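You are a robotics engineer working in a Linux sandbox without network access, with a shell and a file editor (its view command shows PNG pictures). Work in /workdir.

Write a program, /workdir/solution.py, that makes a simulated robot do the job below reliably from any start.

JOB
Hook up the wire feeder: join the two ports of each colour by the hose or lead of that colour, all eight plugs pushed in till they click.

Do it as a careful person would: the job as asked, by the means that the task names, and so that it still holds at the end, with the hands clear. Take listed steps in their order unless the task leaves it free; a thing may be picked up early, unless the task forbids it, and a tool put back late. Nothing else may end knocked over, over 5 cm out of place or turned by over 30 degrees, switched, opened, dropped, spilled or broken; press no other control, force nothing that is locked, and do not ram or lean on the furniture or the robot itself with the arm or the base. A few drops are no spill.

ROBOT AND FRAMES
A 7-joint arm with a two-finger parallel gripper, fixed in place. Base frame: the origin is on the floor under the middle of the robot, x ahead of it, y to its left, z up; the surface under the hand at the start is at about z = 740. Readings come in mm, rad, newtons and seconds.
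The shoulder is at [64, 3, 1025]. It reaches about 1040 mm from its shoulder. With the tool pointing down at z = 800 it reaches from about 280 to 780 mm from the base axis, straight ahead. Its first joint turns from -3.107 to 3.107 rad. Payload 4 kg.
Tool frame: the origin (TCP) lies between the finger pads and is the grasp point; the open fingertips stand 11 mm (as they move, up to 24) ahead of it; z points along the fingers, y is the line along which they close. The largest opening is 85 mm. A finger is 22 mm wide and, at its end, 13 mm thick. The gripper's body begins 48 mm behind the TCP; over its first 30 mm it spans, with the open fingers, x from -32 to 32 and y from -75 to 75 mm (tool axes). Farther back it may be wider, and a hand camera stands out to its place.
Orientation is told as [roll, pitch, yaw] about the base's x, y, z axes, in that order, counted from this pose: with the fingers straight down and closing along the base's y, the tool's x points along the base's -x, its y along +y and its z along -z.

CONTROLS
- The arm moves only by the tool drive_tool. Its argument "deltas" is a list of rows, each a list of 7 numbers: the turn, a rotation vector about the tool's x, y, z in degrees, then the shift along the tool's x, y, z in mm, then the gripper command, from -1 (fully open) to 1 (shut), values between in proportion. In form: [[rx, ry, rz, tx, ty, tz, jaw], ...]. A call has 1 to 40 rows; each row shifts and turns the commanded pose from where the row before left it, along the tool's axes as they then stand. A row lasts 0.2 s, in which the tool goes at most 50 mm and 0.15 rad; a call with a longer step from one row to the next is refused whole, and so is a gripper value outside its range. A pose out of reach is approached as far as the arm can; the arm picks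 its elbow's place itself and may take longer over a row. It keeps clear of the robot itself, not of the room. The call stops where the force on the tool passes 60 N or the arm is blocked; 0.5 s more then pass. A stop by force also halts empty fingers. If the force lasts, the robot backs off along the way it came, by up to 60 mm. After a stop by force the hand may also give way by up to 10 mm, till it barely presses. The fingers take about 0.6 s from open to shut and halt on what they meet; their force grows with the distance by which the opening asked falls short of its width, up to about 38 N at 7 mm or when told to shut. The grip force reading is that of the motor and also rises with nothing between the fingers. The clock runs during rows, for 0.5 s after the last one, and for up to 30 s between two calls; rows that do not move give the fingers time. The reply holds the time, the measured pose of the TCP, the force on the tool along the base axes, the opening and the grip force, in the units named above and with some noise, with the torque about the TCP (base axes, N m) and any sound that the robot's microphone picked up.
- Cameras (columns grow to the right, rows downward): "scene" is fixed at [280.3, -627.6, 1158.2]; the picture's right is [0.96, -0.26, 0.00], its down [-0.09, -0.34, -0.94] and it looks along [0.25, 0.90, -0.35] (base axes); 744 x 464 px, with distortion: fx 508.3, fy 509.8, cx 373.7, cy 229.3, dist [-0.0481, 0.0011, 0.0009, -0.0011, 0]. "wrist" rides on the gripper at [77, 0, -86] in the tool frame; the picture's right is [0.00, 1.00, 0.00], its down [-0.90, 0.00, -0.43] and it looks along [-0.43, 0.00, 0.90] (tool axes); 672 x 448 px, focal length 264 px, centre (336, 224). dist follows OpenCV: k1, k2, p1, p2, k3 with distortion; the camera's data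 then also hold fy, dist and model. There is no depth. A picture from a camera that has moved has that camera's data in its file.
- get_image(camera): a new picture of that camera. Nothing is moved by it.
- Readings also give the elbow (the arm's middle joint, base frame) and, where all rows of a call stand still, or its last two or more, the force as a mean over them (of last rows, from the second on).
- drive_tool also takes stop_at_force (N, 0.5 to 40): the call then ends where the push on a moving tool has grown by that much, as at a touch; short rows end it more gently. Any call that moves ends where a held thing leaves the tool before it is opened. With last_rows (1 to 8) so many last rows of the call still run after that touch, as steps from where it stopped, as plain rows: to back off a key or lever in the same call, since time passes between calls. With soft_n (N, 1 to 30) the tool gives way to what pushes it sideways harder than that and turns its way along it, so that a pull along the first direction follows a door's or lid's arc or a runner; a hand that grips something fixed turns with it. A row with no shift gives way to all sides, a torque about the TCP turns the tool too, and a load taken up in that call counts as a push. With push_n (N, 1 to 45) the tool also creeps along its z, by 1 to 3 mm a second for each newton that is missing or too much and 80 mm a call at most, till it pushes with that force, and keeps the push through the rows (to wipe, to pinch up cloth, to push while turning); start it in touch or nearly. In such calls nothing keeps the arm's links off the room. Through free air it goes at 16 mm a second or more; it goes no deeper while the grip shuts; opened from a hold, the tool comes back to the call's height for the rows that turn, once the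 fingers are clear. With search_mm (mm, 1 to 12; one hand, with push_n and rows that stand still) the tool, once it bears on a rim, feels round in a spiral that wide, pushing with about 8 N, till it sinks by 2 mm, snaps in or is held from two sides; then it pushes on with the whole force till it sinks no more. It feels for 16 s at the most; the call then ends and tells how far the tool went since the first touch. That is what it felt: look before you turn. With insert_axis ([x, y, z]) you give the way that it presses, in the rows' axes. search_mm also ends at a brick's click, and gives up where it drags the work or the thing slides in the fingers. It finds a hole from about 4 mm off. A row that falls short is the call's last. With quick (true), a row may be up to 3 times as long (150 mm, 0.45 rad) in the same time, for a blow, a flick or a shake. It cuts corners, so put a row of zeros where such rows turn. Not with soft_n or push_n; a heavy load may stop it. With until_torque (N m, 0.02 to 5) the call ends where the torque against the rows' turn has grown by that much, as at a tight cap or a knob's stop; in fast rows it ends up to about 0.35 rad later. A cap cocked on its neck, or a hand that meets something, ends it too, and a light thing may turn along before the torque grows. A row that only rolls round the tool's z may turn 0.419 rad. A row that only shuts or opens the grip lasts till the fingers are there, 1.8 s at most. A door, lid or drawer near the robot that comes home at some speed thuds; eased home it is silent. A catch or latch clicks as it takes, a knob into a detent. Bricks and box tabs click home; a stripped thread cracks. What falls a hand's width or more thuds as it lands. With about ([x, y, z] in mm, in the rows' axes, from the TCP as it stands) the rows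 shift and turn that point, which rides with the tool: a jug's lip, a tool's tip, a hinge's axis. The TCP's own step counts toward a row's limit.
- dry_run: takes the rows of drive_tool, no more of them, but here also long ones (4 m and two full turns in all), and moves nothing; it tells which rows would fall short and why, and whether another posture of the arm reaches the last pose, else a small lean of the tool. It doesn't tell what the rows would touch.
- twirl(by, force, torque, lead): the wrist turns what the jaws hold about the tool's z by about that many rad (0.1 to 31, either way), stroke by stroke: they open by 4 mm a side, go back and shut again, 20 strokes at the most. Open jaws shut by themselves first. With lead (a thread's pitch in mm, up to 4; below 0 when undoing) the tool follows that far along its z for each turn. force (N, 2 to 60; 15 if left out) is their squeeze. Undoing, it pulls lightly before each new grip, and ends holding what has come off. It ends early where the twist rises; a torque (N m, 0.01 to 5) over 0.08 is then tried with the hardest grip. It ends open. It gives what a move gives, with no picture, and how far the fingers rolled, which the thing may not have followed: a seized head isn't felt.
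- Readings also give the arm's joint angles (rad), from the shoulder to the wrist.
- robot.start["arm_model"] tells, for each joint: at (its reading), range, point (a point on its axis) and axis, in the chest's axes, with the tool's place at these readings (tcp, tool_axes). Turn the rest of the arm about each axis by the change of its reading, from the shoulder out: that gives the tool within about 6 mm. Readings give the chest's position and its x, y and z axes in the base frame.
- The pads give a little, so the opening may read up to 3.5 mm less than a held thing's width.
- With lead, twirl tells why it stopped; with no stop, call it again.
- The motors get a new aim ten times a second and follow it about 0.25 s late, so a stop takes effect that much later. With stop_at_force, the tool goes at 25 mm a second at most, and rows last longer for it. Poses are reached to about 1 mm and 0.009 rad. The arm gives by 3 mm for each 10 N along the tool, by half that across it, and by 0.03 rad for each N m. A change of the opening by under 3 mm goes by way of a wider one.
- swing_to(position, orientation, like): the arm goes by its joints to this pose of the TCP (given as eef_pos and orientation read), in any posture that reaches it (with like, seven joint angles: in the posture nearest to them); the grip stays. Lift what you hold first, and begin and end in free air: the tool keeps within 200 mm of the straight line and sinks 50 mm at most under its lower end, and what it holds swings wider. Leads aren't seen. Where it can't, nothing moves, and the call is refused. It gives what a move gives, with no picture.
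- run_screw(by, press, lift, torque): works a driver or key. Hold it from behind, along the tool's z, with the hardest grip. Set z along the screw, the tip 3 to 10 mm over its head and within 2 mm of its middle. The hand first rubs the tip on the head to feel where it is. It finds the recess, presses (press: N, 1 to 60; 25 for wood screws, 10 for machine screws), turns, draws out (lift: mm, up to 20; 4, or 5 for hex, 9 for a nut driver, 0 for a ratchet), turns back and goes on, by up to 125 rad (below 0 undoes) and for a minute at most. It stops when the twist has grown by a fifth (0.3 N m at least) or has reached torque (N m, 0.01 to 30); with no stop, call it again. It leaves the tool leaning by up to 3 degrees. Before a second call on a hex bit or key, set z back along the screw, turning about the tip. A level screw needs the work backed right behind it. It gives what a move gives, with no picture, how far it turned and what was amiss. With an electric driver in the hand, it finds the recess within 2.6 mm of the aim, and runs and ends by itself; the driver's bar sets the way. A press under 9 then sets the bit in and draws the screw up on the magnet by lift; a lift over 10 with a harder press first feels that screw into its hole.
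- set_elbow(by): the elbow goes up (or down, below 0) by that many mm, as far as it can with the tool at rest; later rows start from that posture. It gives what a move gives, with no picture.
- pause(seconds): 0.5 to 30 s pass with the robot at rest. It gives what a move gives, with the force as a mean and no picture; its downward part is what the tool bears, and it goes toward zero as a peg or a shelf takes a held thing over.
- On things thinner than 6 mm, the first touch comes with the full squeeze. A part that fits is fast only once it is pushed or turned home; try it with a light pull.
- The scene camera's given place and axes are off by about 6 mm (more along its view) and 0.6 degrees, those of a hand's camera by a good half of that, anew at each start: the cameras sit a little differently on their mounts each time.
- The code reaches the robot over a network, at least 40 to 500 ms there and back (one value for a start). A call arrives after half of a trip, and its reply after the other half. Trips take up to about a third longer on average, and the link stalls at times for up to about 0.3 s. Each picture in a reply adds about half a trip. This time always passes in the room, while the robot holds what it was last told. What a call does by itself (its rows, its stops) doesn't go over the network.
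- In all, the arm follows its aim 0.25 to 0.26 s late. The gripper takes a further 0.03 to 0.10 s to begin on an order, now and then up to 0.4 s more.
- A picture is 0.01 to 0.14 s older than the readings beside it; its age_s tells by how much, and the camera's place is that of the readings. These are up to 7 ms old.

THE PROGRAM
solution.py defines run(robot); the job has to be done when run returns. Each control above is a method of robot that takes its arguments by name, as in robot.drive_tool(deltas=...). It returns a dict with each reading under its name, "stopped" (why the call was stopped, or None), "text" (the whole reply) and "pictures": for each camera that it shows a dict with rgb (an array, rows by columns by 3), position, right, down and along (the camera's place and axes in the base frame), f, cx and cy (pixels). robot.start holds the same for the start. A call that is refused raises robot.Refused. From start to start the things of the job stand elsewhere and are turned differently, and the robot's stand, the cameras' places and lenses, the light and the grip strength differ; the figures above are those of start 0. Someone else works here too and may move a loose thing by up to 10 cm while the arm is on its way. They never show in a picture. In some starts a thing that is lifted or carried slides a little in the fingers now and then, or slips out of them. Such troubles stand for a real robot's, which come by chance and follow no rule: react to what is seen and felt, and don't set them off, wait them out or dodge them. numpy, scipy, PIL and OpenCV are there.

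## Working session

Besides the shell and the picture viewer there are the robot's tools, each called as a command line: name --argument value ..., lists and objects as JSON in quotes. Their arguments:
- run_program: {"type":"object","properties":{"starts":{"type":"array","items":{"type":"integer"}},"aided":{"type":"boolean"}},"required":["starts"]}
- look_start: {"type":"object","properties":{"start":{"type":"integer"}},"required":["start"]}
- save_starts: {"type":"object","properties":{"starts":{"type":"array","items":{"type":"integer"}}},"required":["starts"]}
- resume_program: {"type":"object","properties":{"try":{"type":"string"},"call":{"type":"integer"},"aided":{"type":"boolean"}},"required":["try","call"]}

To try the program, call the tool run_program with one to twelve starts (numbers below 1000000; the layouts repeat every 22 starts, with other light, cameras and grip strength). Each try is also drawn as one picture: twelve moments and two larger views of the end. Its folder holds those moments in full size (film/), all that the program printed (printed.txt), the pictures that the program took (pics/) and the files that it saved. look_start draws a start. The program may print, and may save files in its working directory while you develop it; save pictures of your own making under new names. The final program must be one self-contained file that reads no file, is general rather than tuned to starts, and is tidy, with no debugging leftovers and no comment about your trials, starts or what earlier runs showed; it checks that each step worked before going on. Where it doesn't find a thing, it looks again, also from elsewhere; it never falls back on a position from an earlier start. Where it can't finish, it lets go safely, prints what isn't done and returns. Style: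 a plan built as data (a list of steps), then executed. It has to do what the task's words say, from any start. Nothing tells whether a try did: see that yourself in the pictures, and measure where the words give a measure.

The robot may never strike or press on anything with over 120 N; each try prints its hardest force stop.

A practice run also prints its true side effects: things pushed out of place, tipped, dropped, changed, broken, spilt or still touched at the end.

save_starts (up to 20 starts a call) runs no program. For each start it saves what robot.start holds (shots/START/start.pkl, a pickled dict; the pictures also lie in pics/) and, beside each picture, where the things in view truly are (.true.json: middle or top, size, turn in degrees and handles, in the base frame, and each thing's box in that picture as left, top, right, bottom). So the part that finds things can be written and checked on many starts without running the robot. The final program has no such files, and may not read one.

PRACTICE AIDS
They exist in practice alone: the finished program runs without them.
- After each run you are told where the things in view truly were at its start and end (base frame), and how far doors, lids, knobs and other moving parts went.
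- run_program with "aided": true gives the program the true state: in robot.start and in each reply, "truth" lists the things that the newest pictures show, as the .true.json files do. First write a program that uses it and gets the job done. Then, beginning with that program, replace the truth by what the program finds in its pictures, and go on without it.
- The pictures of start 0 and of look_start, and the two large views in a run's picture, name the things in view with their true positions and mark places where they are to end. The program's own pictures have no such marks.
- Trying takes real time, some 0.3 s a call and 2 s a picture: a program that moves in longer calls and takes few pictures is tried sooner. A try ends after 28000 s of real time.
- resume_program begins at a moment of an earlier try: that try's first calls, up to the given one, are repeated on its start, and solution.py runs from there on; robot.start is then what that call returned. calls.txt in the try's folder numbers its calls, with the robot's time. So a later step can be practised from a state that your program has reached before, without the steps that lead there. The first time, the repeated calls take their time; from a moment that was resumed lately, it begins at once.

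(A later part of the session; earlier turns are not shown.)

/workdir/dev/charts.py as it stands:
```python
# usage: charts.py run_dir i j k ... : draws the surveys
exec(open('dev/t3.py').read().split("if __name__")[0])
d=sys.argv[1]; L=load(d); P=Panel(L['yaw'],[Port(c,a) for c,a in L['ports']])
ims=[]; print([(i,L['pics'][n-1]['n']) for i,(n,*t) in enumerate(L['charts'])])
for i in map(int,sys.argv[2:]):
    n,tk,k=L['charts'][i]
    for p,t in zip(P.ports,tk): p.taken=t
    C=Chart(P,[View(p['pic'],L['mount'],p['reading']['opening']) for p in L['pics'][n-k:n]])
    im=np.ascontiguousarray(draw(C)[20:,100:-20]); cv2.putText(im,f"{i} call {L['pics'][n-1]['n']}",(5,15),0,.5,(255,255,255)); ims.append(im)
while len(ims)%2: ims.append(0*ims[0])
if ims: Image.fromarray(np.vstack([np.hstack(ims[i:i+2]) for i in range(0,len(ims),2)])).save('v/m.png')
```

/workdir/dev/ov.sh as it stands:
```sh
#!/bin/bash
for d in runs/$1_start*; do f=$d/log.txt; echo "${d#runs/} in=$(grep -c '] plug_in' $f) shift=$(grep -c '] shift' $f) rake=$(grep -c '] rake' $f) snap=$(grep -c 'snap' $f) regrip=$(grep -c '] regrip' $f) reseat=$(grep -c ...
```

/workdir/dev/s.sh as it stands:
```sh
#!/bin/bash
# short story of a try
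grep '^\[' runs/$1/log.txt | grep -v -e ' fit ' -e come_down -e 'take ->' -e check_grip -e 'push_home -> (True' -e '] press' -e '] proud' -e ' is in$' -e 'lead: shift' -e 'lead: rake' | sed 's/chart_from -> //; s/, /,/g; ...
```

run_program --starts '[183,200,207,213,216,219,210,222,229,235,205,204]'

```text
start 183: the program ran to its end; ended at 587 s after 294 calls; force stops 0; side effects: none; picture: runs/030_start183/film.png
truly, at the start (base frame, mm): red water hose middle [572.0, 444.0, 744.0]; red hose plug middle [617.0, 600.0, 749.0], turned -14.0 degrees; red hose plug middle [536.0, 285.0, 749.0], turned 166.0 degrees; blue water hose middle [404.0, 374.0, 744.0]; blue hose plug middle [436.0, 565.0, 749.0], turned -5.0 degrees; blue hose plug middle [405.0, 181.0, 749.0], turned 175.0 degrees; green gas hose middle [537.0, -53.0, 744.0]; green hose plug middle [564.0, 107.0, 749.0], turned -8.0 degrees; green hose plug middle [519.0, -215.0, 749.0], turned 172.0 degrees; yellow control lead middle [430.0, -37.0, 744.0]; yellow plug middle [485.0, 148.0, 749.0], turned -12.0 degrees; yellow plug middle [406.0, -229.0, 749.0], turned 168.0 degrees
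truly, at the end (base frame, mm): red water hose middle [497.0, 325.0, 772.0]; red hose plug middle [588.0, 365.0, 780.0], turned -90.0 degrees; red hose plug middle [588.0, 287.0, 780.0], turned -90.0 degrees; blue water hose middle [491.0, 327.0, 768.0]; blue hose plug middle [588.0, 425.0, 780.0], turned -90.0 degrees; blue hose plug middle [587.0, 229.0, 780.0], turned -91.0 degrees; green gas hose middle [497.0, 78.0, 768.0]; green hose plug middle [587.0, 113.0, 780.0], turned -90.0 degrees; green hose plug middle [587.0, 39.0, 780.0], turned -89.0 degrees; yellow control lead middle [492.0, 66.0, 770.0]; yellow plug middle [588.0, 171.0, 780.0], turned -90.0 degrees; yellow plug middle [587.0, -40.0, 780.0], turned -90.0 degrees
[294] All eight plugs are in.

start 200: the program ran to its end; ended at 743 s after 355 calls; force stops 0; side effects: none; picture: runs/030_start200/film.png
truly, at the start (base frame, mm): red water hose middle [593.0, 437.0, 744.0]; red hose plug middle [576.0, 598.0, 749.0], turned 8.0 degrees; red hose plug middle [620.0, 276.0, 749.0], turned -172.0 degrees; blue water hose middle [502.0, 466.0, 744.0]; blue hose plug middle [489.0, 659.0, 749.0], turned 9.0 degrees; blue hose plug middle [547.0, 278.0, 749.0], turned -171.0 degrees; green gas hose middle [628.0, -33.0, 744.0]; green hose plug middle [625.0, 129.0, 749.0], turned 2.0 degrees; green hose plug middle [639.0, -196.0, 749.0], turned -178.0 degrees; yellow control lead middle [430.0, -36.0, 744.0]; yellow plug middle [461.0, 155.0, 749.0], turned -5.0 degrees; yellow plug middle [430.0, -229.0, 749.0], turned 175.0 degrees
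truly, at the end (base frame, mm): red water hose middle [547.0, 326.0, 770.0]; red hose plug middle [638.0, 365.0, 780.0], turned -90.0 degrees; red hose plug middle [637.0, 287.0, 779.0], turned -90.0 degrees; blue water hose middle [541.0, 327.0, 766.0]; blue hose plug middle [638.0, 425.0, 780.0], turned -90.0 degrees; blue hose plug middle [638.0, 229.0, 780.0], turned -90.0 degrees; green gas hose middle [546.0, 73.0, 778.0]; green hose plug middle [637.0, 113.0, 780.0], turned 90.0 degrees; green hose plug middle [637.0, 40.0, 780.0], turned 90.0 degrees; yellow control lead middle [543.0, 65.0, 767.0]; yellow plug middle [638.0, 171.0, 780.0], turned -90.0 degrees; yellow plug middle [637.0, -40.0, 780.0], turned -90.0 degrees
[355] All eight plugs are in.

start 207: the program ran to its end; ended at 765 s after 379 calls; force stops 0; side effects: none; picture: runs/030_start207/film.png
truly, at the start (base frame, mm): red water hose middle [577.0, 449.0, 744.0]; red hose plug middle [574.0, 612.0, 749.0], turned 3.0 degrees; red hose plug middle [589.0, 287.0, 749.0], turned -177.0 degrees; blue water hose middle [474.0, 436.0, 744.0]; blue hose plug middle [435.0, 625.0, 749.0], turned 17.0 degrees; blue hose plug middle [544.0, 256.0, 749.0], turned -164.0 degrees; green gas hose middle [620.0, -65.0, 744.0]; green hose plug middle [608.0, 97.0, 749.0], turned 6.0 degrees; green hose plug middle [641.0, -226.0, 749.0], turned -174.0 degrees; yellow control lead middle [472.0, 80.0, 744.0]; yellow plug middle [436.0, 270.0, 749.0], turned 16.0 degrees; yellow plug middle [539.0, -101.0, 749.0], turned -164.0 degrees
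truly, at the end (base frame, mm): red water hose middle [547.0, 326.0, 771.0]; red hose plug middle [638.0, 365.0, 780.0], turned -90.0 degrees; red hose plug middle [638.0, 287.0, 780.0], turned -90.0 degrees; blue water hose middle [541.0, 326.0, 766.0]; blue hose plug middle [638.0, 425.0, 780.0], turned -90.0 degrees; blue hose plug middle [638.0, 229.0, 780.0], turned -90.0 degrees; green gas hose middle [547.0, 80.0, 767.0]; green hose plug middle [637.0, 113.0, 780.0], turned -91.0 degrees; green hose plug middle [637.0, 40.0, 780.0], turned -90.0 degrees; yellow control lead middle [542.0, 65.0, 770.0]; yellow plug middle [637.0, 170.0, 780.0], turned -89.0 degrees; yellow plug middle [637.0, -40.0, 780.0], turned -90.0 degrees
[379] All eight plugs are in.

start 213: the program ran to its end; ended at 676 s after 288 calls; force stops 0; side effects: none; picture: runs/030_start213/film.png
truly, at the start (base frame, mm): red water hose middle [602.0, 356.0, 744.0]; red hose plug middle [596.0, 518.0, 749.0], turned 4.0 degrees; red hose plug middle [618.0, 194.0, 749.0], turned -176.0 degrees; blue water hose middle [457.0, 348.0, 744.0]; blue hose plug middle [476.0, 541.0, 749.0], turned -1.0 degrees; blue hose plug middle [471.0, 156.0, 749.0], turned 179.0 degrees; green gas hose middle [597.0, -48.0, 744.0]; green hose plug middle [619.0, 113.0, 749.0], turned -6.0 degrees; green hose plug middle [583.0, -210.0, 749.0], turned 174.0 degrees; yellow control lead middle [514.0, 24.0, 744.0]; yellow plug middle [549.0, 214.0, 749.0], turned -5.0 degrees; yellow plug middle [512.0, -169.0, 749.0], turned 174.0 degrees
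truly, at the end (base frame, mm): red water hose middle [547.0, 326.0, 771.0]; red hose plug middle [638.0, 365.0, 780.0], turned -90.0 degrees; red hose plug middle [638.0, 287.0, 780.0], turned -90.0 degrees; blue water hose middle [541.0, 327.0, 767.0]; blue hose plug middle [638.0, 425.0, 780.0], turned -90.0 degrees; blue hose plug middle [637.0, 229.0, 780.0], turned -91.0 degrees; green gas hose middle [547.0, 79.0, 767.0]; green hose plug middle [637.0, 113.0, 780.0], turned -90.0 degrees; green hose plug middle [637.0, 40.0, 780.0], turned -90.0 degrees; yellow control lead middle [543.0, 65.0, 770.0]; yellow plug middle [638.0, 171.0, 780.0], turned -90.0 degrees; yellow plug middle [637.0, -40.0, 780.0], turned -90.0 degrees
[288] All eight plugs are in.

start 216: the program ran to its end; ended at 1211 s after 683 calls; force stops 0; side effects: hu yellow lead b on the floor; picture: runs/030_start216/film.png
truly, at the start (base frame, mm): red water hose middle [627.0, 450.0, 744.0]; red hose plug middle [666.0, 607.0, 749.0], turned -12.0 degrees; red hose plug middle [597.0, 290.0, 749.0], turned 168.0 degrees; blue water hose middle [510.0, 472.0, 744.0]; blue hose plug middle [521.0, 665.0, 749.0], turned 2.0 degrees; blue hose plug middle [533.0, 280.0, 749.0], turned -178.0 degrees; green gas hose middle [575.0, -5.0, 744.0]; green hose plug middle [571.0, 157.0, 749.0], turned 3.0 degrees; green hose plug middle [588.0, -168.0, 749.0], turned -177.0 degrees; yellow control lead middle [444.0, -7.0, 744.0]; yellow plug middle [502.0, 178.0, 749.0], turned -13.0 degrees; yellow plug middle [418.0, -198.0, 749.0], turned 167.0 degrees
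truly, at the end (base frame, mm): red water hose middle [547.0, 325.0, 770.0]; red hose plug middle [637.0, 365.0, 780.0], turned -90.0 degrees; red hose plug middle [637.0, 287.0, 779.0], turned -90.0 degrees; blue water hose middle [541.0, 327.0, 765.0]; blue hose plug middle [637.0, 425.0, 780.0], turned -90.0 degrees; blue hose plug middle [637.0, 229.0, 780.0], turned -90.0 degrees; green gas hose middle [546.0, 81.0, 769.0]; green hose plug middle [637.0, 114.0, 780.0], turned -91.0 degrees; green hose plug middle [637.0, 40.0, 780.0], turned -90.0 degrees
[683] Not done: a yellow port has no plug; a yellow port has no plug.

start 219: the program ran to its end; ended at 620 s after 292 calls; force stops 0; side effects: none; picture: runs/030_start219/film.png
truly, at the start (base frame, mm): red water hose middle [358.0, 461.0, 744.0]; red hose plug middle [278.0, 602.0, 749.0], turned 31.0 degrees; red hose plug middle [446.0, 324.0, 749.0], turned -149.0 degrees; blue water hose middle [273.0, 317.0, 744.0]; blue hose plug middle [146.0, 462.0, 749.0], turned 46.0 degrees; blue hose plug middle [423.0, 195.0, 749.0], turned -134.0 degrees; green gas hose middle [633.0, 147.0, 744.0]; green hose plug middle [506.0, 249.0, 749.0], turned 53.0 degrees; green hose plug middle [765.0, 52.0, 749.0], turned -127.0 degrees; yellow control lead middle [566.0, 2.0, 744.0]; yellow plug middle [411.0, 118.0, 749.0], turned 58.0 degrees; yellow plug middle [737.0, -86.0, 749.0], turned -122.0 degrees
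truly, at the end (base frame, mm): red water hose middle [369.0, 334.0, 773.0]; red hose plug middle [405.0, 426.0, 780.0], turned -45.0 degrees; red hose plug middle [460.0, 371.0, 780.0], turned -45.0 degrees; blue water hose middle [362.0, 331.0, 767.0]; blue hose plug middle [362.0, 469.0, 780.0], turned -45.0 degrees; blue hose plug middle [500.0, 330.0, 780.0], turned -46.0 degrees; green gas hose middle [543.0, 160.0, 768.0]; green hose plug middle [583.0, 248.0, 780.0], turned -45.0 degrees; green hose plug middle [635.0, 196.0, 780.0], turned -45.0 degrees; yellow control lead middle [549.0, 147.0, 771.0]; yellow plug middle [542.0, 289.0, 780.0], turned -44.0 degrees; yellow plug middle [691.0, 140.0, 780.0], turned -45.0 degrees
[292] All eight plugs are in.

start 210: the program ran to its end; ended at 894 s after 444 calls; force stops 0; side effects: none; picture: runs/030_start210/film.png
truly, at the start (base frame, mm): red water hose middle [584.0, 327.0, 744.0]; red hose plug middle [564.0, 488.0, 749.0], turned 9.0 degrees; red hose plug middle [614.0, 167.0, 749.0], turned -171.0 degrees; blue water hose middle [637.0, 523.0, 744.0]; blue hose plug middle [684.0, 711.0, 749.0], turned -9.0 degrees; blue hose plug middle [622.0, 331.0, 749.0], turned 171.0 degrees; green gas hose middle [453.0, 92.0, 744.0]; green hose plug middle [488.0, 251.0, 749.0], turned -11.0 degrees; green hose plug middle [426.0, -68.0, 749.0], turned 169.0 degrees; yellow control lead middle [538.0, -92.0, 744.0]; yellow plug middle [539.0, 101.0, 749.0], turned 5.0 degrees; yellow plug middle [570.0, -283.0, 749.0], turned -175.0 degrees
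truly, at the end (base frame, mm): red water hose middle [556.0, 330.0, 775.0]; red hose plug middle [637.0, 365.0, 780.0], turned -90.0 degrees; red hose plug middle [638.0, 287.0, 780.0], turned -90.0 degrees; blue water hose middle [542.0, 327.0, 764.0]; blue hose plug middle [638.0, 425.0, 780.0], turned -90.0 degrees; blue hose plug middle [638.0, 229.0, 780.0], turned -91.0 degrees; green gas hose middle [552.0, 93.0, 770.0]; green hose plug middle [637.0, 113.0, 780.0], turned -91.0 degrees; green hose plug middle [637.0, 40.0, 780.0], turned -90.0 degrees; yellow control lead middle [542.0, 74.0, 770.0]; yellow plug middle [637.0, 170.0, 780.0], turned -89.0 degrees; yellow plug middle [637.0, -40.0, 780.0], turned -92.0 degrees
[444] All eight plugs are in.

start 222: the program ran to its end; ended at 830 s after 378 calls; force stops 0; side effects: none; picture: runs/030_start222/film.png
truly, at the start (base frame, mm): red water hose middle [593.0, 437.0, 744.0]; red hose plug middle [576.0, 598.0, 749.0], turned 8.0 degrees; red hose plug middle [620.0, 276.0, 749.0], turned -172.0 degrees; blue water hose middle [502.0, 466.0, 744.0]; blue hose plug middle [489.0, 659.0, 749.0], turned 9.0 degrees; blue hose plug middle [547.0, 278.0, 749.0], turned -171.0 degrees; green gas hose middle [628.0, -33.0, 744.0]; green hose plug middle [625.0, 129.0, 749.0], turned 2.0 degrees; green hose plug middle [639.0, -196.0, 749.0], turned -178.0 degrees; yellow control lead middle [430.0, -36.0, 744.0]; yellow plug middle [461.0, 155.0, 749.0], turned -5.0 degrees; yellow plug middle [430.0, -229.0, 749.0], turned 175.0 degrees
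truly, at the end (base frame, mm): red water hose middle [547.0, 326.0, 770.0]; red hose plug middle [637.0, 365.0, 780.0], turned -91.0 degrees; red hose plug middle [637.0, 287.0, 779.0], turned -90.0 degrees; blue water hose middle [541.0, 327.0, 765.0]; blue hose plug middle [638.0, 425.0, 780.0], turned -90.0 degrees; blue hose plug middle [638.0, 229.0, 780.0], turned -90.0 degrees; green gas hose middle [547.0, 78.0, 767.0]; green hose plug middle [638.0, 113.0, 780.0], turned -90.0 degrees; green hose plug middle [637.0, 40.0, 780.0], turned -90.0 degrees; yellow control lead middle [542.0, 65.0, 770.0]; yellow plug middle [637.0, 170.0, 780.0], turned -89.0 degrees; yellow plug middle [637.0, -40.0, 780.0], turned -90.0 degrees
[378] All eight plugs are in.

start 229: the program ran to its end; ended at 755 s after 357 calls; force stops 0; side effects: none; picture: runs/030_start229/film.png
truly, at the start (base frame, mm): red water hose middle [577.0, 449.0, 744.0]; red hose plug middle [574.0, 612.0, 749.0], turned 3.0 degrees; red hose plug middle [589.0, 287.0, 749.0], turned -177.0 degrees; blue water hose middle [474.0, 436.0, 744.0]; blue hose plug middle [435.0, 625.0, 749.0], turned 17.0 degrees; blue hose plug middle [544.0, 256.0, 749.0], turned -164.0 degrees; green gas hose middle [620.0, -65.0, 744.0]; green hose plug middle [608.0, 97.0, 749.0], turned 6.0 degrees; green hose plug middle [641.0, -226.0, 749.0], turned -174.0 degrees; yellow control lead middle [472.0, 80.0, 744.0]; yellow plug middle [436.0, 270.0, 749.0], turned 16.0 degrees; yellow plug middle [539.0, -101.0, 749.0], turned -164.0 degrees
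truly, at the end (base frame, mm): red water hose middle [547.0, 325.0, 772.0]; red hose plug middle [638.0, 365.0, 780.0], turned -90.0 degrees; red hose plug middle [638.0, 287.0, 780.0], turned -90.0 degrees; blue water hose middle [541.0, 325.0, 766.0]; blue hose plug middle [637.0, 424.0, 780.0], turned -89.0 degrees; blue hose plug middle [638.0, 229.0, 780.0], turned -90.0 degrees; green gas hose middle [547.0, 79.0, 768.0]; green hose plug middle [637.0, 113.0, 780.0], turned -90.0 degrees; green hose plug middle [637.0, 40.0, 780.0], turned -90.0 degrees; yellow control lead middle [542.0, 65.0, 771.0]; yellow plug middle [637.0, 170.0, 780.0], turned -89.0 degrees; yellow plug middle [637.0, -40.0, 780.0], turned -90.0 degrees
[357] All eight plugs are in.

start 235: the program ran to its end; ended at 840 s after 404 calls; force stops 0; side effects: none; picture: runs/030_start235/film.png
truly, at the start (base frame, mm): red water hose middle [602.0, 356.0, 744.0]; red hose plug middle [596.0, 518.0, 749.0], turned 4.0 degrees; red hose plug middle [618.0, 194.0, 749.0], turned -176.0 degrees; blue water hose middle [457.0, 348.0, 744.0]; blue hose plug middle [476.0, 541.0, 749.0], turned -1.0 degrees; blue hose plug middle [471.0, 156.0, 749.0], turned 179.0 degrees; green gas hose middle [597.0, -48.0, 744.0]; green hose plug middle [619.0, 113.0, 749.0], turned -6.0 degrees; green hose plug middle [583.0, -210.0, 749.0], turned 174.0 degrees; yellow control lead middle [514.0, 24.0, 744.0]; yellow plug middle [549.0, 214.0, 749.0], turned -5.0 degrees; yellow plug middle [512.0, -169.0, 749.0], turned 174.0 degrees
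truly, at the end (base frame, mm): red water hose middle [547.0, 326.0, 777.0]; red hose plug middle [637.0, 365.0, 780.0], turned -90.0 degrees; red hose plug middle [638.0, 287.0, 780.0], turned -90.0 degrees; blue water hose middle [541.0, 325.0, 765.0]; blue hose plug middle [638.0, 425.0, 780.0], turned -90.0 degrees; blue hose plug middle [638.0, 229.0, 780.0], turned -90.0 degrees; green gas hose middle [547.0, 74.0, 767.0]; green hose plug middle [638.0, 113.0, 780.0], turned -90.0 degrees; green hose plug middle [637.0, 39.0, 780.0], turned -89.0 degrees; yellow control lead middle [542.0, 65.0, 770.0]; yellow plug middle [637.0, 171.0, 780.0], turned -89.0 degrees; yellow plug middle [637.0, -40.0, 780.0], turned -91.0 degrees
[404] All eight plugs are in.

start 205: the program ran to its end; ended at 604 s after 306 calls; force stops 0; side effects: none; picture: runs/030_start205/film.png
truly, at the start (base frame, mm): red water hose middle [572.0, 444.0, 744.0]; red hose plug middle [617.0, 600.0, 749.0], turned -14.0 degrees; red hose plug middle [536.0, 285.0, 749.0], turned 166.0 degrees; blue water hose middle [404.0, 374.0, 744.0]; blue hose plug middle [436.0, 565.0, 749.0], turned -5.0 degrees; blue hose plug middle [405.0, 181.0, 749.0], turned 175.0 degrees; green gas hose middle [537.0, -53.0, 744.0]; green hose plug middle [564.0, 107.0, 749.0], turned -8.0 degrees; green hose plug middle [519.0, -215.0, 749.0], turned 172.0 degrees; yellow control lead middle [430.0, -37.0, 744.0]; yellow plug middle [485.0, 148.0, 749.0], turned -12.0 degrees; yellow plug middle [406.0, -229.0, 749.0], turned 168.0 degrees
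truly, at the end (base frame, mm): red water hose middle [497.0, 325.0, 771.0]; red hose plug middle [588.0, 365.0, 780.0], turned -90.0 degrees; red hose plug middle [588.0, 287.0, 780.0], turned -90.0 degrees; blue water hose middle [491.0, 327.0, 767.0]; blue hose plug middle [588.0, 425.0, 780.0], turned -90.0 degrees; blue hose plug middle [587.0, 229.0, 780.0], turned -91.0 degrees; green gas hose middle [497.0, 78.0, 768.0]; green hose plug middle [588.0, 113.0, 780.0], turned -90.0 degrees; green hose plug middle [587.0, 40.0, 780.0], turned -90.0 degrees; yellow control lead middle [492.0, 66.0, 771.0]; yellow plug middle [587.0, 170.0, 780.0], turned -89.0 degrees; yellow plug middle [587.0, -40.0, 780.0], turned -91.0 degrees
[306] All eight plugs are in.

start 204: the program ran to its end; ended at 942 s after 503 calls; force stops 0; side effects: none; picture: runs/030_start204/film.png
truly, at the start (base frame, mm): red water hose middle [362.0, 264.0, 744.0]; red hose plug middle [299.0, 414.0, 749.0], turned 24.0 degrees; red hose plug middle [433.0, 118.0, 749.0], turned -156.0 degrees; blue water hose middle [213.0, 324.0, 744.0]; blue hose plug middle [89.0, 473.0, 749.0], turned 45.0 degrees; blue hose plug middle [359.0, 198.0, 749.0], turned -136.0 degrees; green gas hose middle [709.0, 124.0, 744.0]; green hose plug middle [578.0, 221.0, 749.0], turned 55.0 degrees; green hose plug middle [844.0, 35.0, 749.0], turned -125.0 degrees; yellow control lead middle [614.0, 172.0, 746.0]; yellow plug middle [451.0, 278.0, 749.0], turned 62.0 degrees; yellow plug middle [792.0, 99.0, 749.0], turned -118.0 degrees
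truly, at the end (base frame, mm): red water hose middle [368.0, 335.0, 771.0]; red hose plug middle [405.0, 426.0, 780.0], turned -45.0 degrees; red hose plug middle [460.0, 371.0, 780.0], turned -45.0 degrees; blue water hose middle [364.0, 330.0, 763.0]; blue hose plug middle [362.0, 468.0, 780.0], turned -45.0 degrees; blue hose plug middle [501.0, 330.0, 780.0], turned -45.0 degrees; green gas hose middle [543.0, 159.0, 769.0]; green hose plug middle [583.0, 248.0, 780.0], turned -45.0 degrees; green hose plug middle [634.0, 196.0, 780.0], turned -44.0 degrees; yellow control lead middle [553.0, 146.0, 769.0]; yellow plug middle [542.0, 289.0, 780.0], turned -45.0 degrees; yellow plug middle [691.0, 140.0, 780.0], turned -45.0 degrees
[503] All eight plugs are in.
```

```bash
cd /workdir && dev/ov.sh 030 7; dev/s.sh 030_start216 40 | grep -v -e hold | cut -c1-170; grep thud runs/030_start216/log.txt | cut -c1-200; python3 dev/charts.py runs/030_start216 0 1 2 3 4 5 6 7
```

```text
030_start183 in=8 shift=2 rake=0 snap=8 regrip=2 reseat=0 thud=0 proud=0.1 0.3 0.2 0.4 0.6 0.3 0.1 -0.0 
030_start200 in=10 shift=4 rake=0 snap=8 regrip=0 reseat=0 thud=0 proud=0.1 0.2 0.2 -0.7 0.3 0.7 -0.0 -0.2 
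      [148 324s] >> connect: the red plug does not lie as it was charted
      [193 409s] >> connect: something is under the fingers beside the blue plug
030_start204 in=8 shift=11 rake=1 snap=8 regrip=1 reseat=0 thud=0 proud=0.2 0.4 0.3 0.1 0.5 -0.0 0.3 0.2 
      [148 288s] >> connect: the green lead does not come to lie where its plug can be gripped
      [274 510s] >> connect: the green lead does not come to lie where its plug can be gripped
030_start205 in=8 shift=2 rake=0 snap=8 regrip=3 reseat=0 thud=0 proud=-0.7 -0.1 -0.2 -0.7 0.9 0.7 -0.2 -0.1 
030_start207 in=10 shift=3 rake=1 snap=8 regrip=2 reseat=0 thud=0 proud=0.3 -0.2 -0.2 -0.7 0.5 -0.0 0.3 -0.1 
      [35 70s] >> connect: something is under the fingers beside the green plug
      [51 97s] >> connect: something is under the fingers beside the green plug
030_start210 in=9 shift=8 rake=1 snap=8 regrip=1 reseat=0 thud=0 proud=0.2 0.0 1.0 0.5 -0.2 -0.3 -0.5 -0.6 
      [53 98s] >> connect: something is under the fingers beside the red plug
      [244 486s] >> connect: the hand or the lead has snagged
030_start213 in=8 shift=1 rake=1 snap=8 regrip=0 reseat=0 thud=0 proud=-0.5 -0.2 0.0 -0.3 -0.1 -0.4 -0.2 -0.1 
030_start216 in=7 shift=6 rake=2 snap=6 regrip=1 reseat=1 thud=1 proud=0.3 0.6 -0.2 0.4 0.5 1.3 0.3 0.8 
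      [46 97s] >> connect: the red hose does not lie as it was charted
      [280 569s] >> connect: something is under the fingers beside the blue plug
      [377 764s] >> connect: there is no place to take hold of the yellow lead
      [393 787s] >> connect: there is no place to take hold of the yellow lead
      [409 810s] >> connect: there is no place to take hold of the yellow lead
      [425 833s] >> connect: there is no place to take hold of the yellow lead
      [441 856s] >> connect: there is no place to take hold of the yellow lead
030_start219 in=8 shift=2 rake=0 snap=8 regrip=1 reseat=0 thud=0 proud=-0.1 -0.1 -0.1 -0.4 0.0 -0.1 -0.2 -0.3 
030_start222 in=9 shift=5 rake=0 snap=8 regrip=0 reseat=0 thud=0 proud=0.4 0.1 0.2 -0.1 0.1 0.6 0.4 0.1 
      [229 503s] >> connect: something is under the fingers beside the blue plug
030_start229 in=9 shift=4 rake=1 snap=8 regrip=0 reseat=0 thud=0 proud=-0.3 -0.0 0.4 -0.1 0.5 0.3 0.5 0.7 
      [252 531s] >> connect: the blue plug does not lie as it was charted
030_start235 in=8 shift=6 rake=1 snap=8 regrip=1 reseat=0 thud=0 proud=0.2 0.5 -0.3 -0.7 0.0 -0.2 0.8 -0.0 
[27 57s] r[(100,53,-102),(407,-14,78)] g[(-361,64,-84),(-49,80,90)] b[(462,131,90),(89,119,-84)] y[(-391,232,-102),(-28,151,78)]
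[27 57s] rake ((100,53,749),(100,30,767))
[44 90s] r[(186,64,-108)] g[(-360,64,-84),(-49,79,90)] b[(461,131,90),(88,119,-84)] y[(-391,232,-102),(-29,151,78)]
[44 90s] shift ('red',(214,58,767),75,20.0,'->',(121,174,767),78)
[46 97s] >> connect: the red hose does not lie as it was charted
[56 111s] r[(320,6,-108)] g[(-360,64,-84),(-49,80,90)] b[(462,131,90),(89,119,-84)] y[(-391,232,-102),(-29,151,78)]
[56 111s] shift ('red',(378,4,764),73,52.0,'->',(384,34,767),76)
[79 156s] r[(333,47,-114)] g[(-360,64,-84),(-50,80,90)] b[(462,131,90),(88,119,-84)] y[(-391,232,-102),(-28,151,78)]
[79 156s] rake ((333,47,749),(333,24,767))
[96 189s] r[(352,85,-126)] g[(-360,64,-84),(-49,80,90)] b[(462,131,90),(89,119,-84)] y[(-391,232,-102),(-29,152,78)]
[96 189s] shift ('red',(379,64,767),49,22.0,'->',(346,85,767),70)
[116 229s] r[(312,97,-114)] g[(-360,64,-84),(-50,80,90)] b[(462,131,90),(88,119,-84)] y[(-391,232,-102),(-29,151,78)]
[116 229s] shift ('red',(343,85,766),70,22.0,'->',(197,83,766),79)
[139 276s] r[(162,90,-102)] g[(-360,64,-84),(-49,80,90)] b[(462,130,90),(89,119,-84)] y[(-392,232,-102),(-29,152,78)]
[139 276s] plug_in ('red',(162,90,749),'->',(88,0,780))
[143 284s] measure -> ((162,91,749),0,'tilt',12.0,'w',28.0,'roll',0.0,'perch',False)
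[165 329s] r[(314,140,78)] g[(-360,64,-84),(-49,79,90)] b[(461,128,90),(87,118,-84)] y[(-392,232,-102),(-29,152,78)]
[165 329s] plug_in ('red',(314,140,749),'->',(166,0,780))
[169 337s] measure -> ((313,141,749),0,'tilt',12.0,'w',28.0,'roll',0.0,'perch',True)
[176 350s] regrip (312,109,749)
[195 393s] g[(-360,63,-84),(-49,80,90)] b[(461,128,90),(87,120,-90)] y[(-392,232,-102),(-29,151,78)]
[195 393s] plug_in ('green',(-49,80,749),'->',(-86,0,780))
[199 400s] measure -> ((-48,80,749),0,'tilt',12.0,'w',28.0,'roll',0.0,'perch',False)
[222 446s] g[] b[(461,128,90),(87,117,-84)] y[]
[222 446s] shift ('green',(-140,271,765),26,22.0,'->',(-252,165,765),90)
[244 496s] g[(-300,175,-96)] b[(460,128,90),(87,119,-90)] y[]
[244 496s] plug_in ('green',(-300,175,749),'->',(-159,0,780))
[248 504s] measure -> ((-302,176,749),0,'tilt',12.0,'w',28.0,'roll',0.0,'perch',False)
[273 557s] b[(462,127,90),(87,120,-90)] y[]
[273 557s] plug_in ('blue',(87,120,749),'->',(30,0,780))
[277 564s] measure -> ((86,119,749),0,'tilt',12.0,'w',28.0,'roll',0.0,'perch',True)
[280 569s] >> connect: something is under the fingers beside the blue plug
[290 584s] b[(462,127,90),(87,117,-84)] y[]
[290 584s] plug_in ('blue',(462,127,749),'->',(226,0,780))
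[294 594s] measure -> ((459,128,749),0,'tilt',22.0,'w',28.0,'roll',0.0,'perch',False)
   205 419.3 drive 12 stop_at_force=8.0 p[594.5, 112.9, 796.7] o[0.0, -12.1, -0.1] F[-0.6, -0.5, -1.1] w17.8 q6=-1.033 q7=-1.192 heard: thud, thud | 
[(0, 27), (1, 44), (2, 56), (3, 79), (4, 96), (5, 116), (6, 139), (7, 165), (8, 195), (9, 222), (10, 244), (11, 273), (12, 290), (13, 318), (14, 341), (15, 369), (16, 377), (17, 385), (18, 393), (19, 401), (20, 409), (21, 417), (22, 425), (23, 433), (24, 441), (25, 449), (26, 457), (27, 474), (28, 482), (29, 490), (30, 498), (31, 506), (32, 514), (33, 522), (34, 530), (35, 538), (36, 546), (37, 554), (38, 562), (39, 579), (40, 587), (41, 595), (42, 603), (43, 611), (44, 619), (45, 627), (46, 635), (47, 643), (48, 651), (49, 659), (50, 667)]
```

View /workdir/v/m.png

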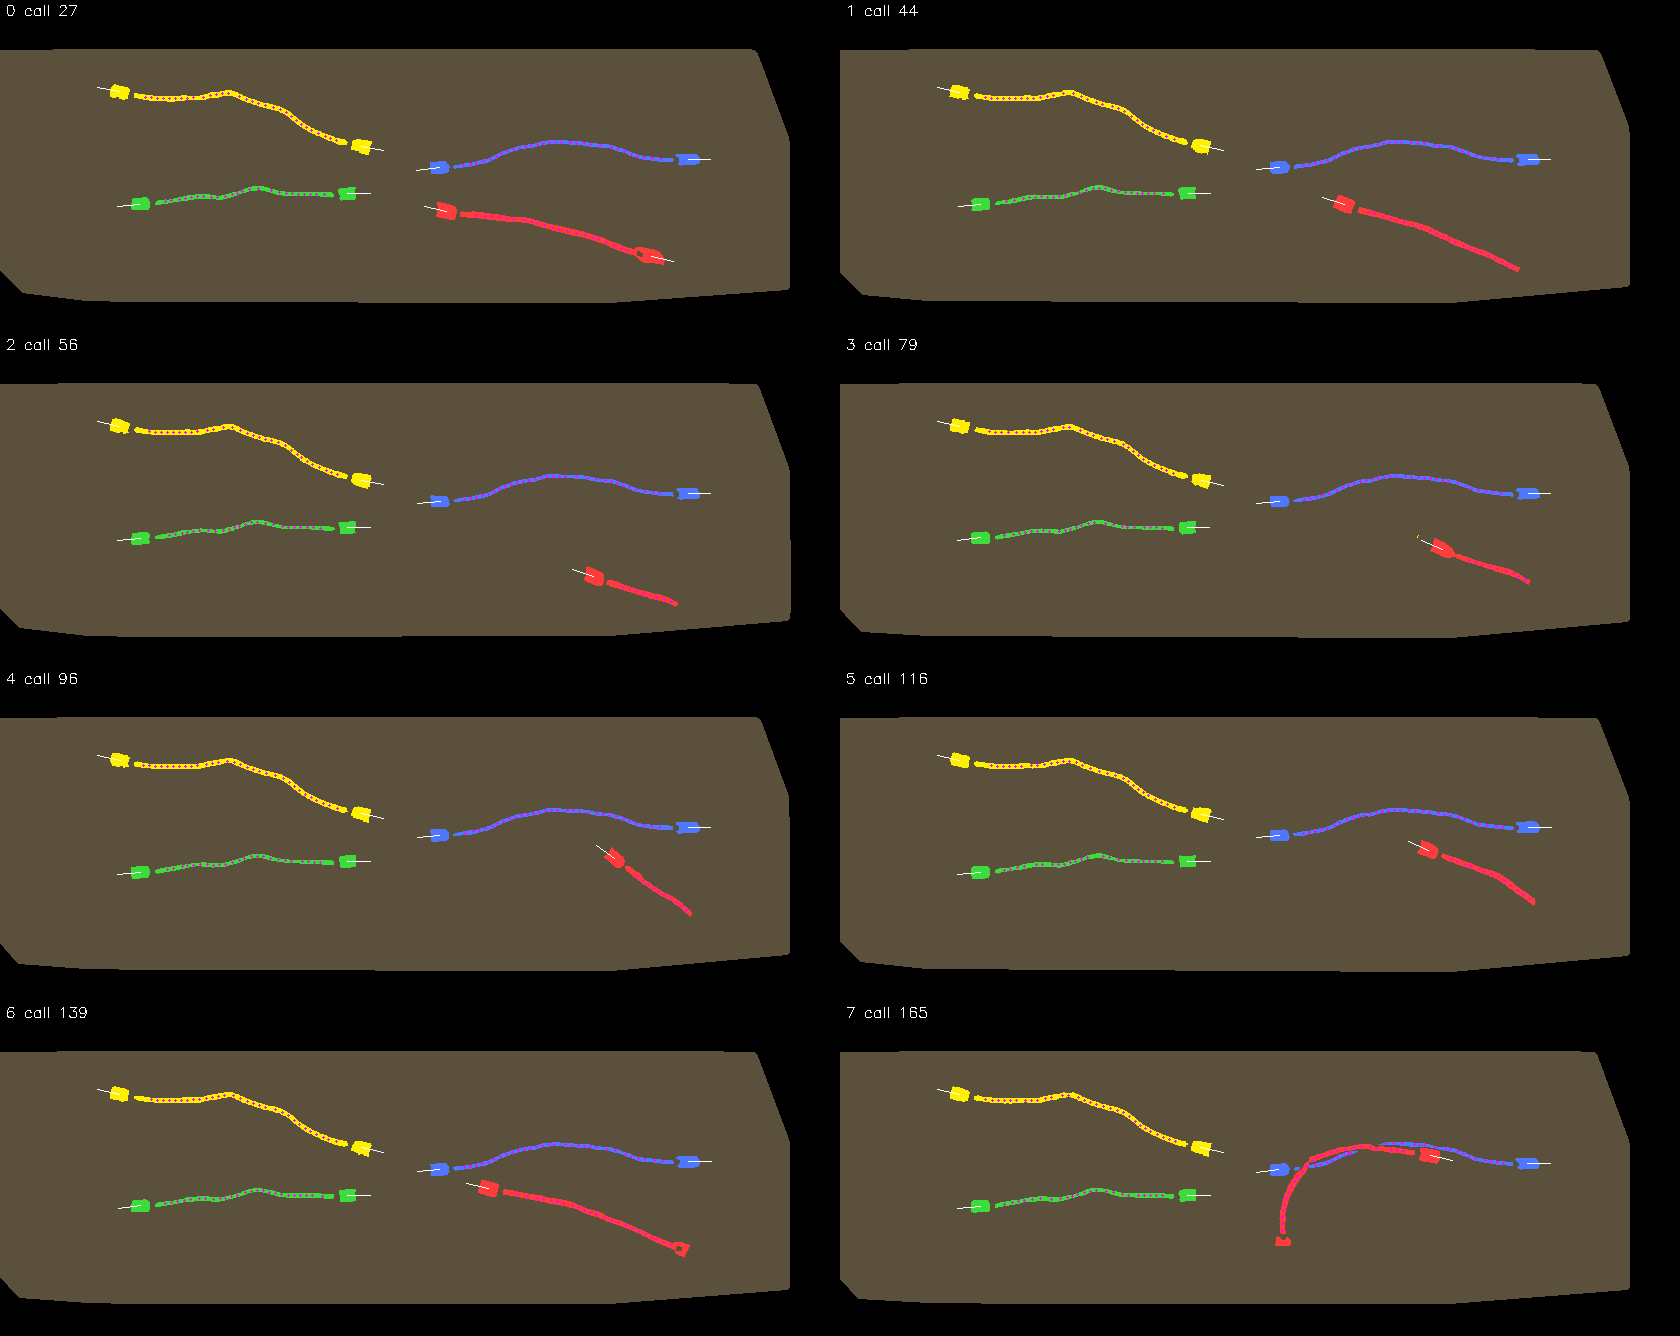

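```bash
cd /workdir && ls dev; grep -l RESUME dev/*.py | xargs tail -n 40 | grep -v '^$' | tail -60; awk '$1>=196 && $1<=208' runs/030_start216/log.txt | cut -c1-170; cat dev/pics2.py
```

```text
base.py
charts.py
col.py
drops.py
e1.py
e10.py
e11.py
e2.py
e3.py
e4.py
e5.py
e6.py
e7.py
e8.py
e9.py
ed.py
harness.py
kin.py
lay.py
lib.py
mkpkl.py
mo.py
ov.sh
pics.py
pics2.py
q7.py
q8.py
rec.py
s.sh
src_020
src_021
src_022
src_023
src_024
src_027
src_028
src_029
src_030
t1.py
t10.py
t11.py
t12.py
t13.py
t14.py
t15.py
t16.py
t17.py
t17b.py
t18.py
t19.py
t2.py
t20.py
t3.py
t4.py
t5.py
t6.py
t7.py
t8.py
t9.py
tri.py
x.py
# development: drop the carried plug now and then
def RESUME(job):
    import random
    rec=job.robot; rnd=random.Random(int(rec.start['pictures']['wrist']['rgb'].astype(int).sum())); state={'n':0}
    real=Rec.__getattr__(rec,'drive_tool')
    def drive_tool(**k):
        rows=k['deltas']
        if job.held is not None and k.get('stop_at_force')==SNAG and len(rows)>12 and state['n']<3 and rnd.random()<0.17:
            state['n']+=1; n=rnd.randint(5,len(rows)-1)
            r=real(**{**k,'deltas':rows[:n]})
            if r['stopped']: return r
            real(deltas=[[0,0,0,0,0,0,0.3]]*2)
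            real(deltas=[[0,0,0,0,0,-14,0.3]])
            r=dict(real(deltas=[[0,0,0,0,0,0,1.0]]))
            rec.say('>> DROP',_sd(job,np.array(r['eef_pos'])),r['opening'])
            r['stopped']='the held thing left the tool'
            return r
        return real(**k)
    rec.drive_tool=drive_tool
==> dev/harness.py <==
            if after: 
                t=after(s,r,*a)
                if t: rec.say(name,'->',t)
            return r
        g.__name__=name; setattr(Job,name,g)
    _resc=Planner.rescue
    def rescue(s,c):
        m=_resc(s,c)
        if m: rec.say('>> RESCUE',c,m.action,round(m.cost),_sd(jobs[0],s.chart.brink(c)))
        return m
    Planner.rescue=rescue
    def sv(s,r,*a):
        r=s.planner.chart
        rec.chartlog=getattr(rec,'chartlog',[])+[(len(rec.pics),[p.taken for p in s.panel.ports],len(s.views))]
        return ' '.join(c[0]+str([_sd(s,p.at)[:2]+(round(wrap(p.yaw-s.panel.yaw)),) for p in r.plugs[c]]) for c in COLOURS if r.plugs[c] or s.panel.ports_of(c,[False]))
    wrapm('chart_from',after=sv)
    wrapm('plug_in',lambda s,p,port:(p.colour,_sd(s,p.at),'->',_sd(s,port.at)))
    wrapm('measure',after=lambda s,r,p:(_sd(s,r[0].at),round(r[0].pitch),'tilt',r[1].pose.tilt,'w',r[1].width,'roll',r[1].pose.roll,'perch',s.planner.plug_grip(r[0])[1]))
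    wrapm('hold',after=lambda s,r,p:(s.held.at,round(s.held.pitch,1)))
    wrapm('check_grip',after=lambda s,r:(s.held.at,round(s.held.pitch,1)))
    wrapm('push_home',after=lambda s,r,p:(r,_sd(s,s.in_hand().at)))
    wrapm('press',after=lambda s,r:(r,round(s.short(),1)))
    wrapm('reseat',lambda s,p,x:(p.colour,round(x,1)))
    wrapm('regrip',lambda s,p:(_sd(s,p.at)))
    wrapm('come_down',after=lambda s,r,p:f'{r:.1f}')
    wrapm('shift',lambda s,c,spot,g,t:(c,_sd(s,g.pose.at),round(g.pose.yaw-s.panel.yaw),g.width,'->',_sd(s,t.at),round(t.yaw-s.panel.yaw)))
    wrapm('rake',lambda s,at,p:(_sd(s,at),_sd(s,p.pose.at)))
    _sp=stands_proud
    def stands_proud(v,P,p):
        r=_sp(v,P,p); rec.say('proud',p.colour,round(r,1)); return r
    _fit=fit_plug
    def fit_plug(views,guess,spread,start=None):
        r=_fit(views,guess,spread,start); rec.say('fit',len(views),_sd(jobs[0],r[0].at),round(r[0].pitch,1),round(r[1],2),'err',_err(r[0],rec.truth))
        fits.append((len(rec.pics),len(views),tuple(guess),spread,start)); return r
    try: _run(rec)
    except Exception as e:
        import traceback; rec.say(traceback.format_exc().replace('~','').replace('^','')); _print('EXC',repr(e))
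    finally:
        j=jobs[0]; P=j.panel
        rec.save(mount=j.mount,yaw=P and P.yaw,ports=P and [(p.colour,p.at) for p in P.ports],fits=fits,charts=getattr(rec,'chartlog',[]))
   196 398.3 drive 16  p[500.5, 146.1, 861.5] o[-0.1, -11.6, 90.1] F[0.1, -0.6, -1.3] w28.5 q6=-1.286 q7=0.393 
   197 picture 54 wrist
   198 400.3 drive 4  p[574.4, 145.9, 820.0] o[-0.2, -12.2, 91.9] F[-0.5, -0.7, 0.0] w28.5 q6=-1.309 q7=0.588 
   199 picture 55 wrist
   200 402.1 drive 2  p[572.1, 147.9, 798.0] o[0.0, -11.7, 92.9] F[0.3, -0.3, -0.5] w28.5 q6=-1.283 q7=0.592 
   201 404.0 drive 6 stop_at_force=4 p[571.5, 147.0, 775.2] o[0.0, -11.7, 92.9] F[-0.5, -0.2, -0.2] w28.5 q6=-1.258 q7=0.579 
   202 406.3 drive 11 stop_at_force=2.5 p[572.4, 148.5, 765.4] o[0.0, -11.7, 92.9] F[0.3, -0.4, 0.4] w28.5 q6=-1.243 q7=0.578 stopped in row 8: the force on the tool chan
   203 407.4 drive 1  p[572.2, 148.3, 766.0] o[-0.2, -12.1, 92.9] F[-1.4, -0.7, 1.0] w17.8 q6=-1.237 q7=0.579 
   204 416.2 drive 40 stop_at_force=8.0 p[580.7, 112.7, 821.9] o[0.2, -11.7, 14.7] F[-0.1, -0.4, -0.1] w17.8 q6=-1.063 q7=-0.901 
   205 419.3 drive 12 stop_at_force=8.0 p[594.5, 112.9, 796.7] o[0.0, -12.1, -0.1] F[-0.6, -0.5, -1.1] w17.8 q6=-1.033 q7=-1.192 heard: thud, thud | 
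   206 picture 56 wrist
   207 422.0 drive 4 stop_at_force=8.0 p[605.5, 112.6, 796.6] o[-0.3, -12.5, -0.1] F[-0.6, 0.0, -0.1] w17.8 q6=-1.038 q7=-1.171 
   208 423.1 drive 2  p[606.0, 113.2, 798.0] o[0.2, -12.8, -0.1] F[-0.5, 0.7, -1.0] w17.8 q6=-1.031 q7=-1.173 
# usage: pics2.py run_dir i j k ... (from pics/ folder) -> v/m.png
import sys,glob,cv2,numpy as np
from PIL import Image
fs=sorted(glob.glob(sys.argv[1]+'/pics/*_wrist.png'))[1:]
ims=[]
for n in map(int,sys.argv[2:]):
    im=np.array(Image.open(fs[n]).convert('RGB'))[:330].copy(); cv2.putText(im,str(n),(5,15),0,.5,(255,0,255)); ims.append(im)
while len(ims)%2: ims.append(0*ims[0])
Image.fromarray(np.vstack([np.hstack(ims[i:i+2]) for i in range(0,len(ims),2)])).save('v/m.png')
```

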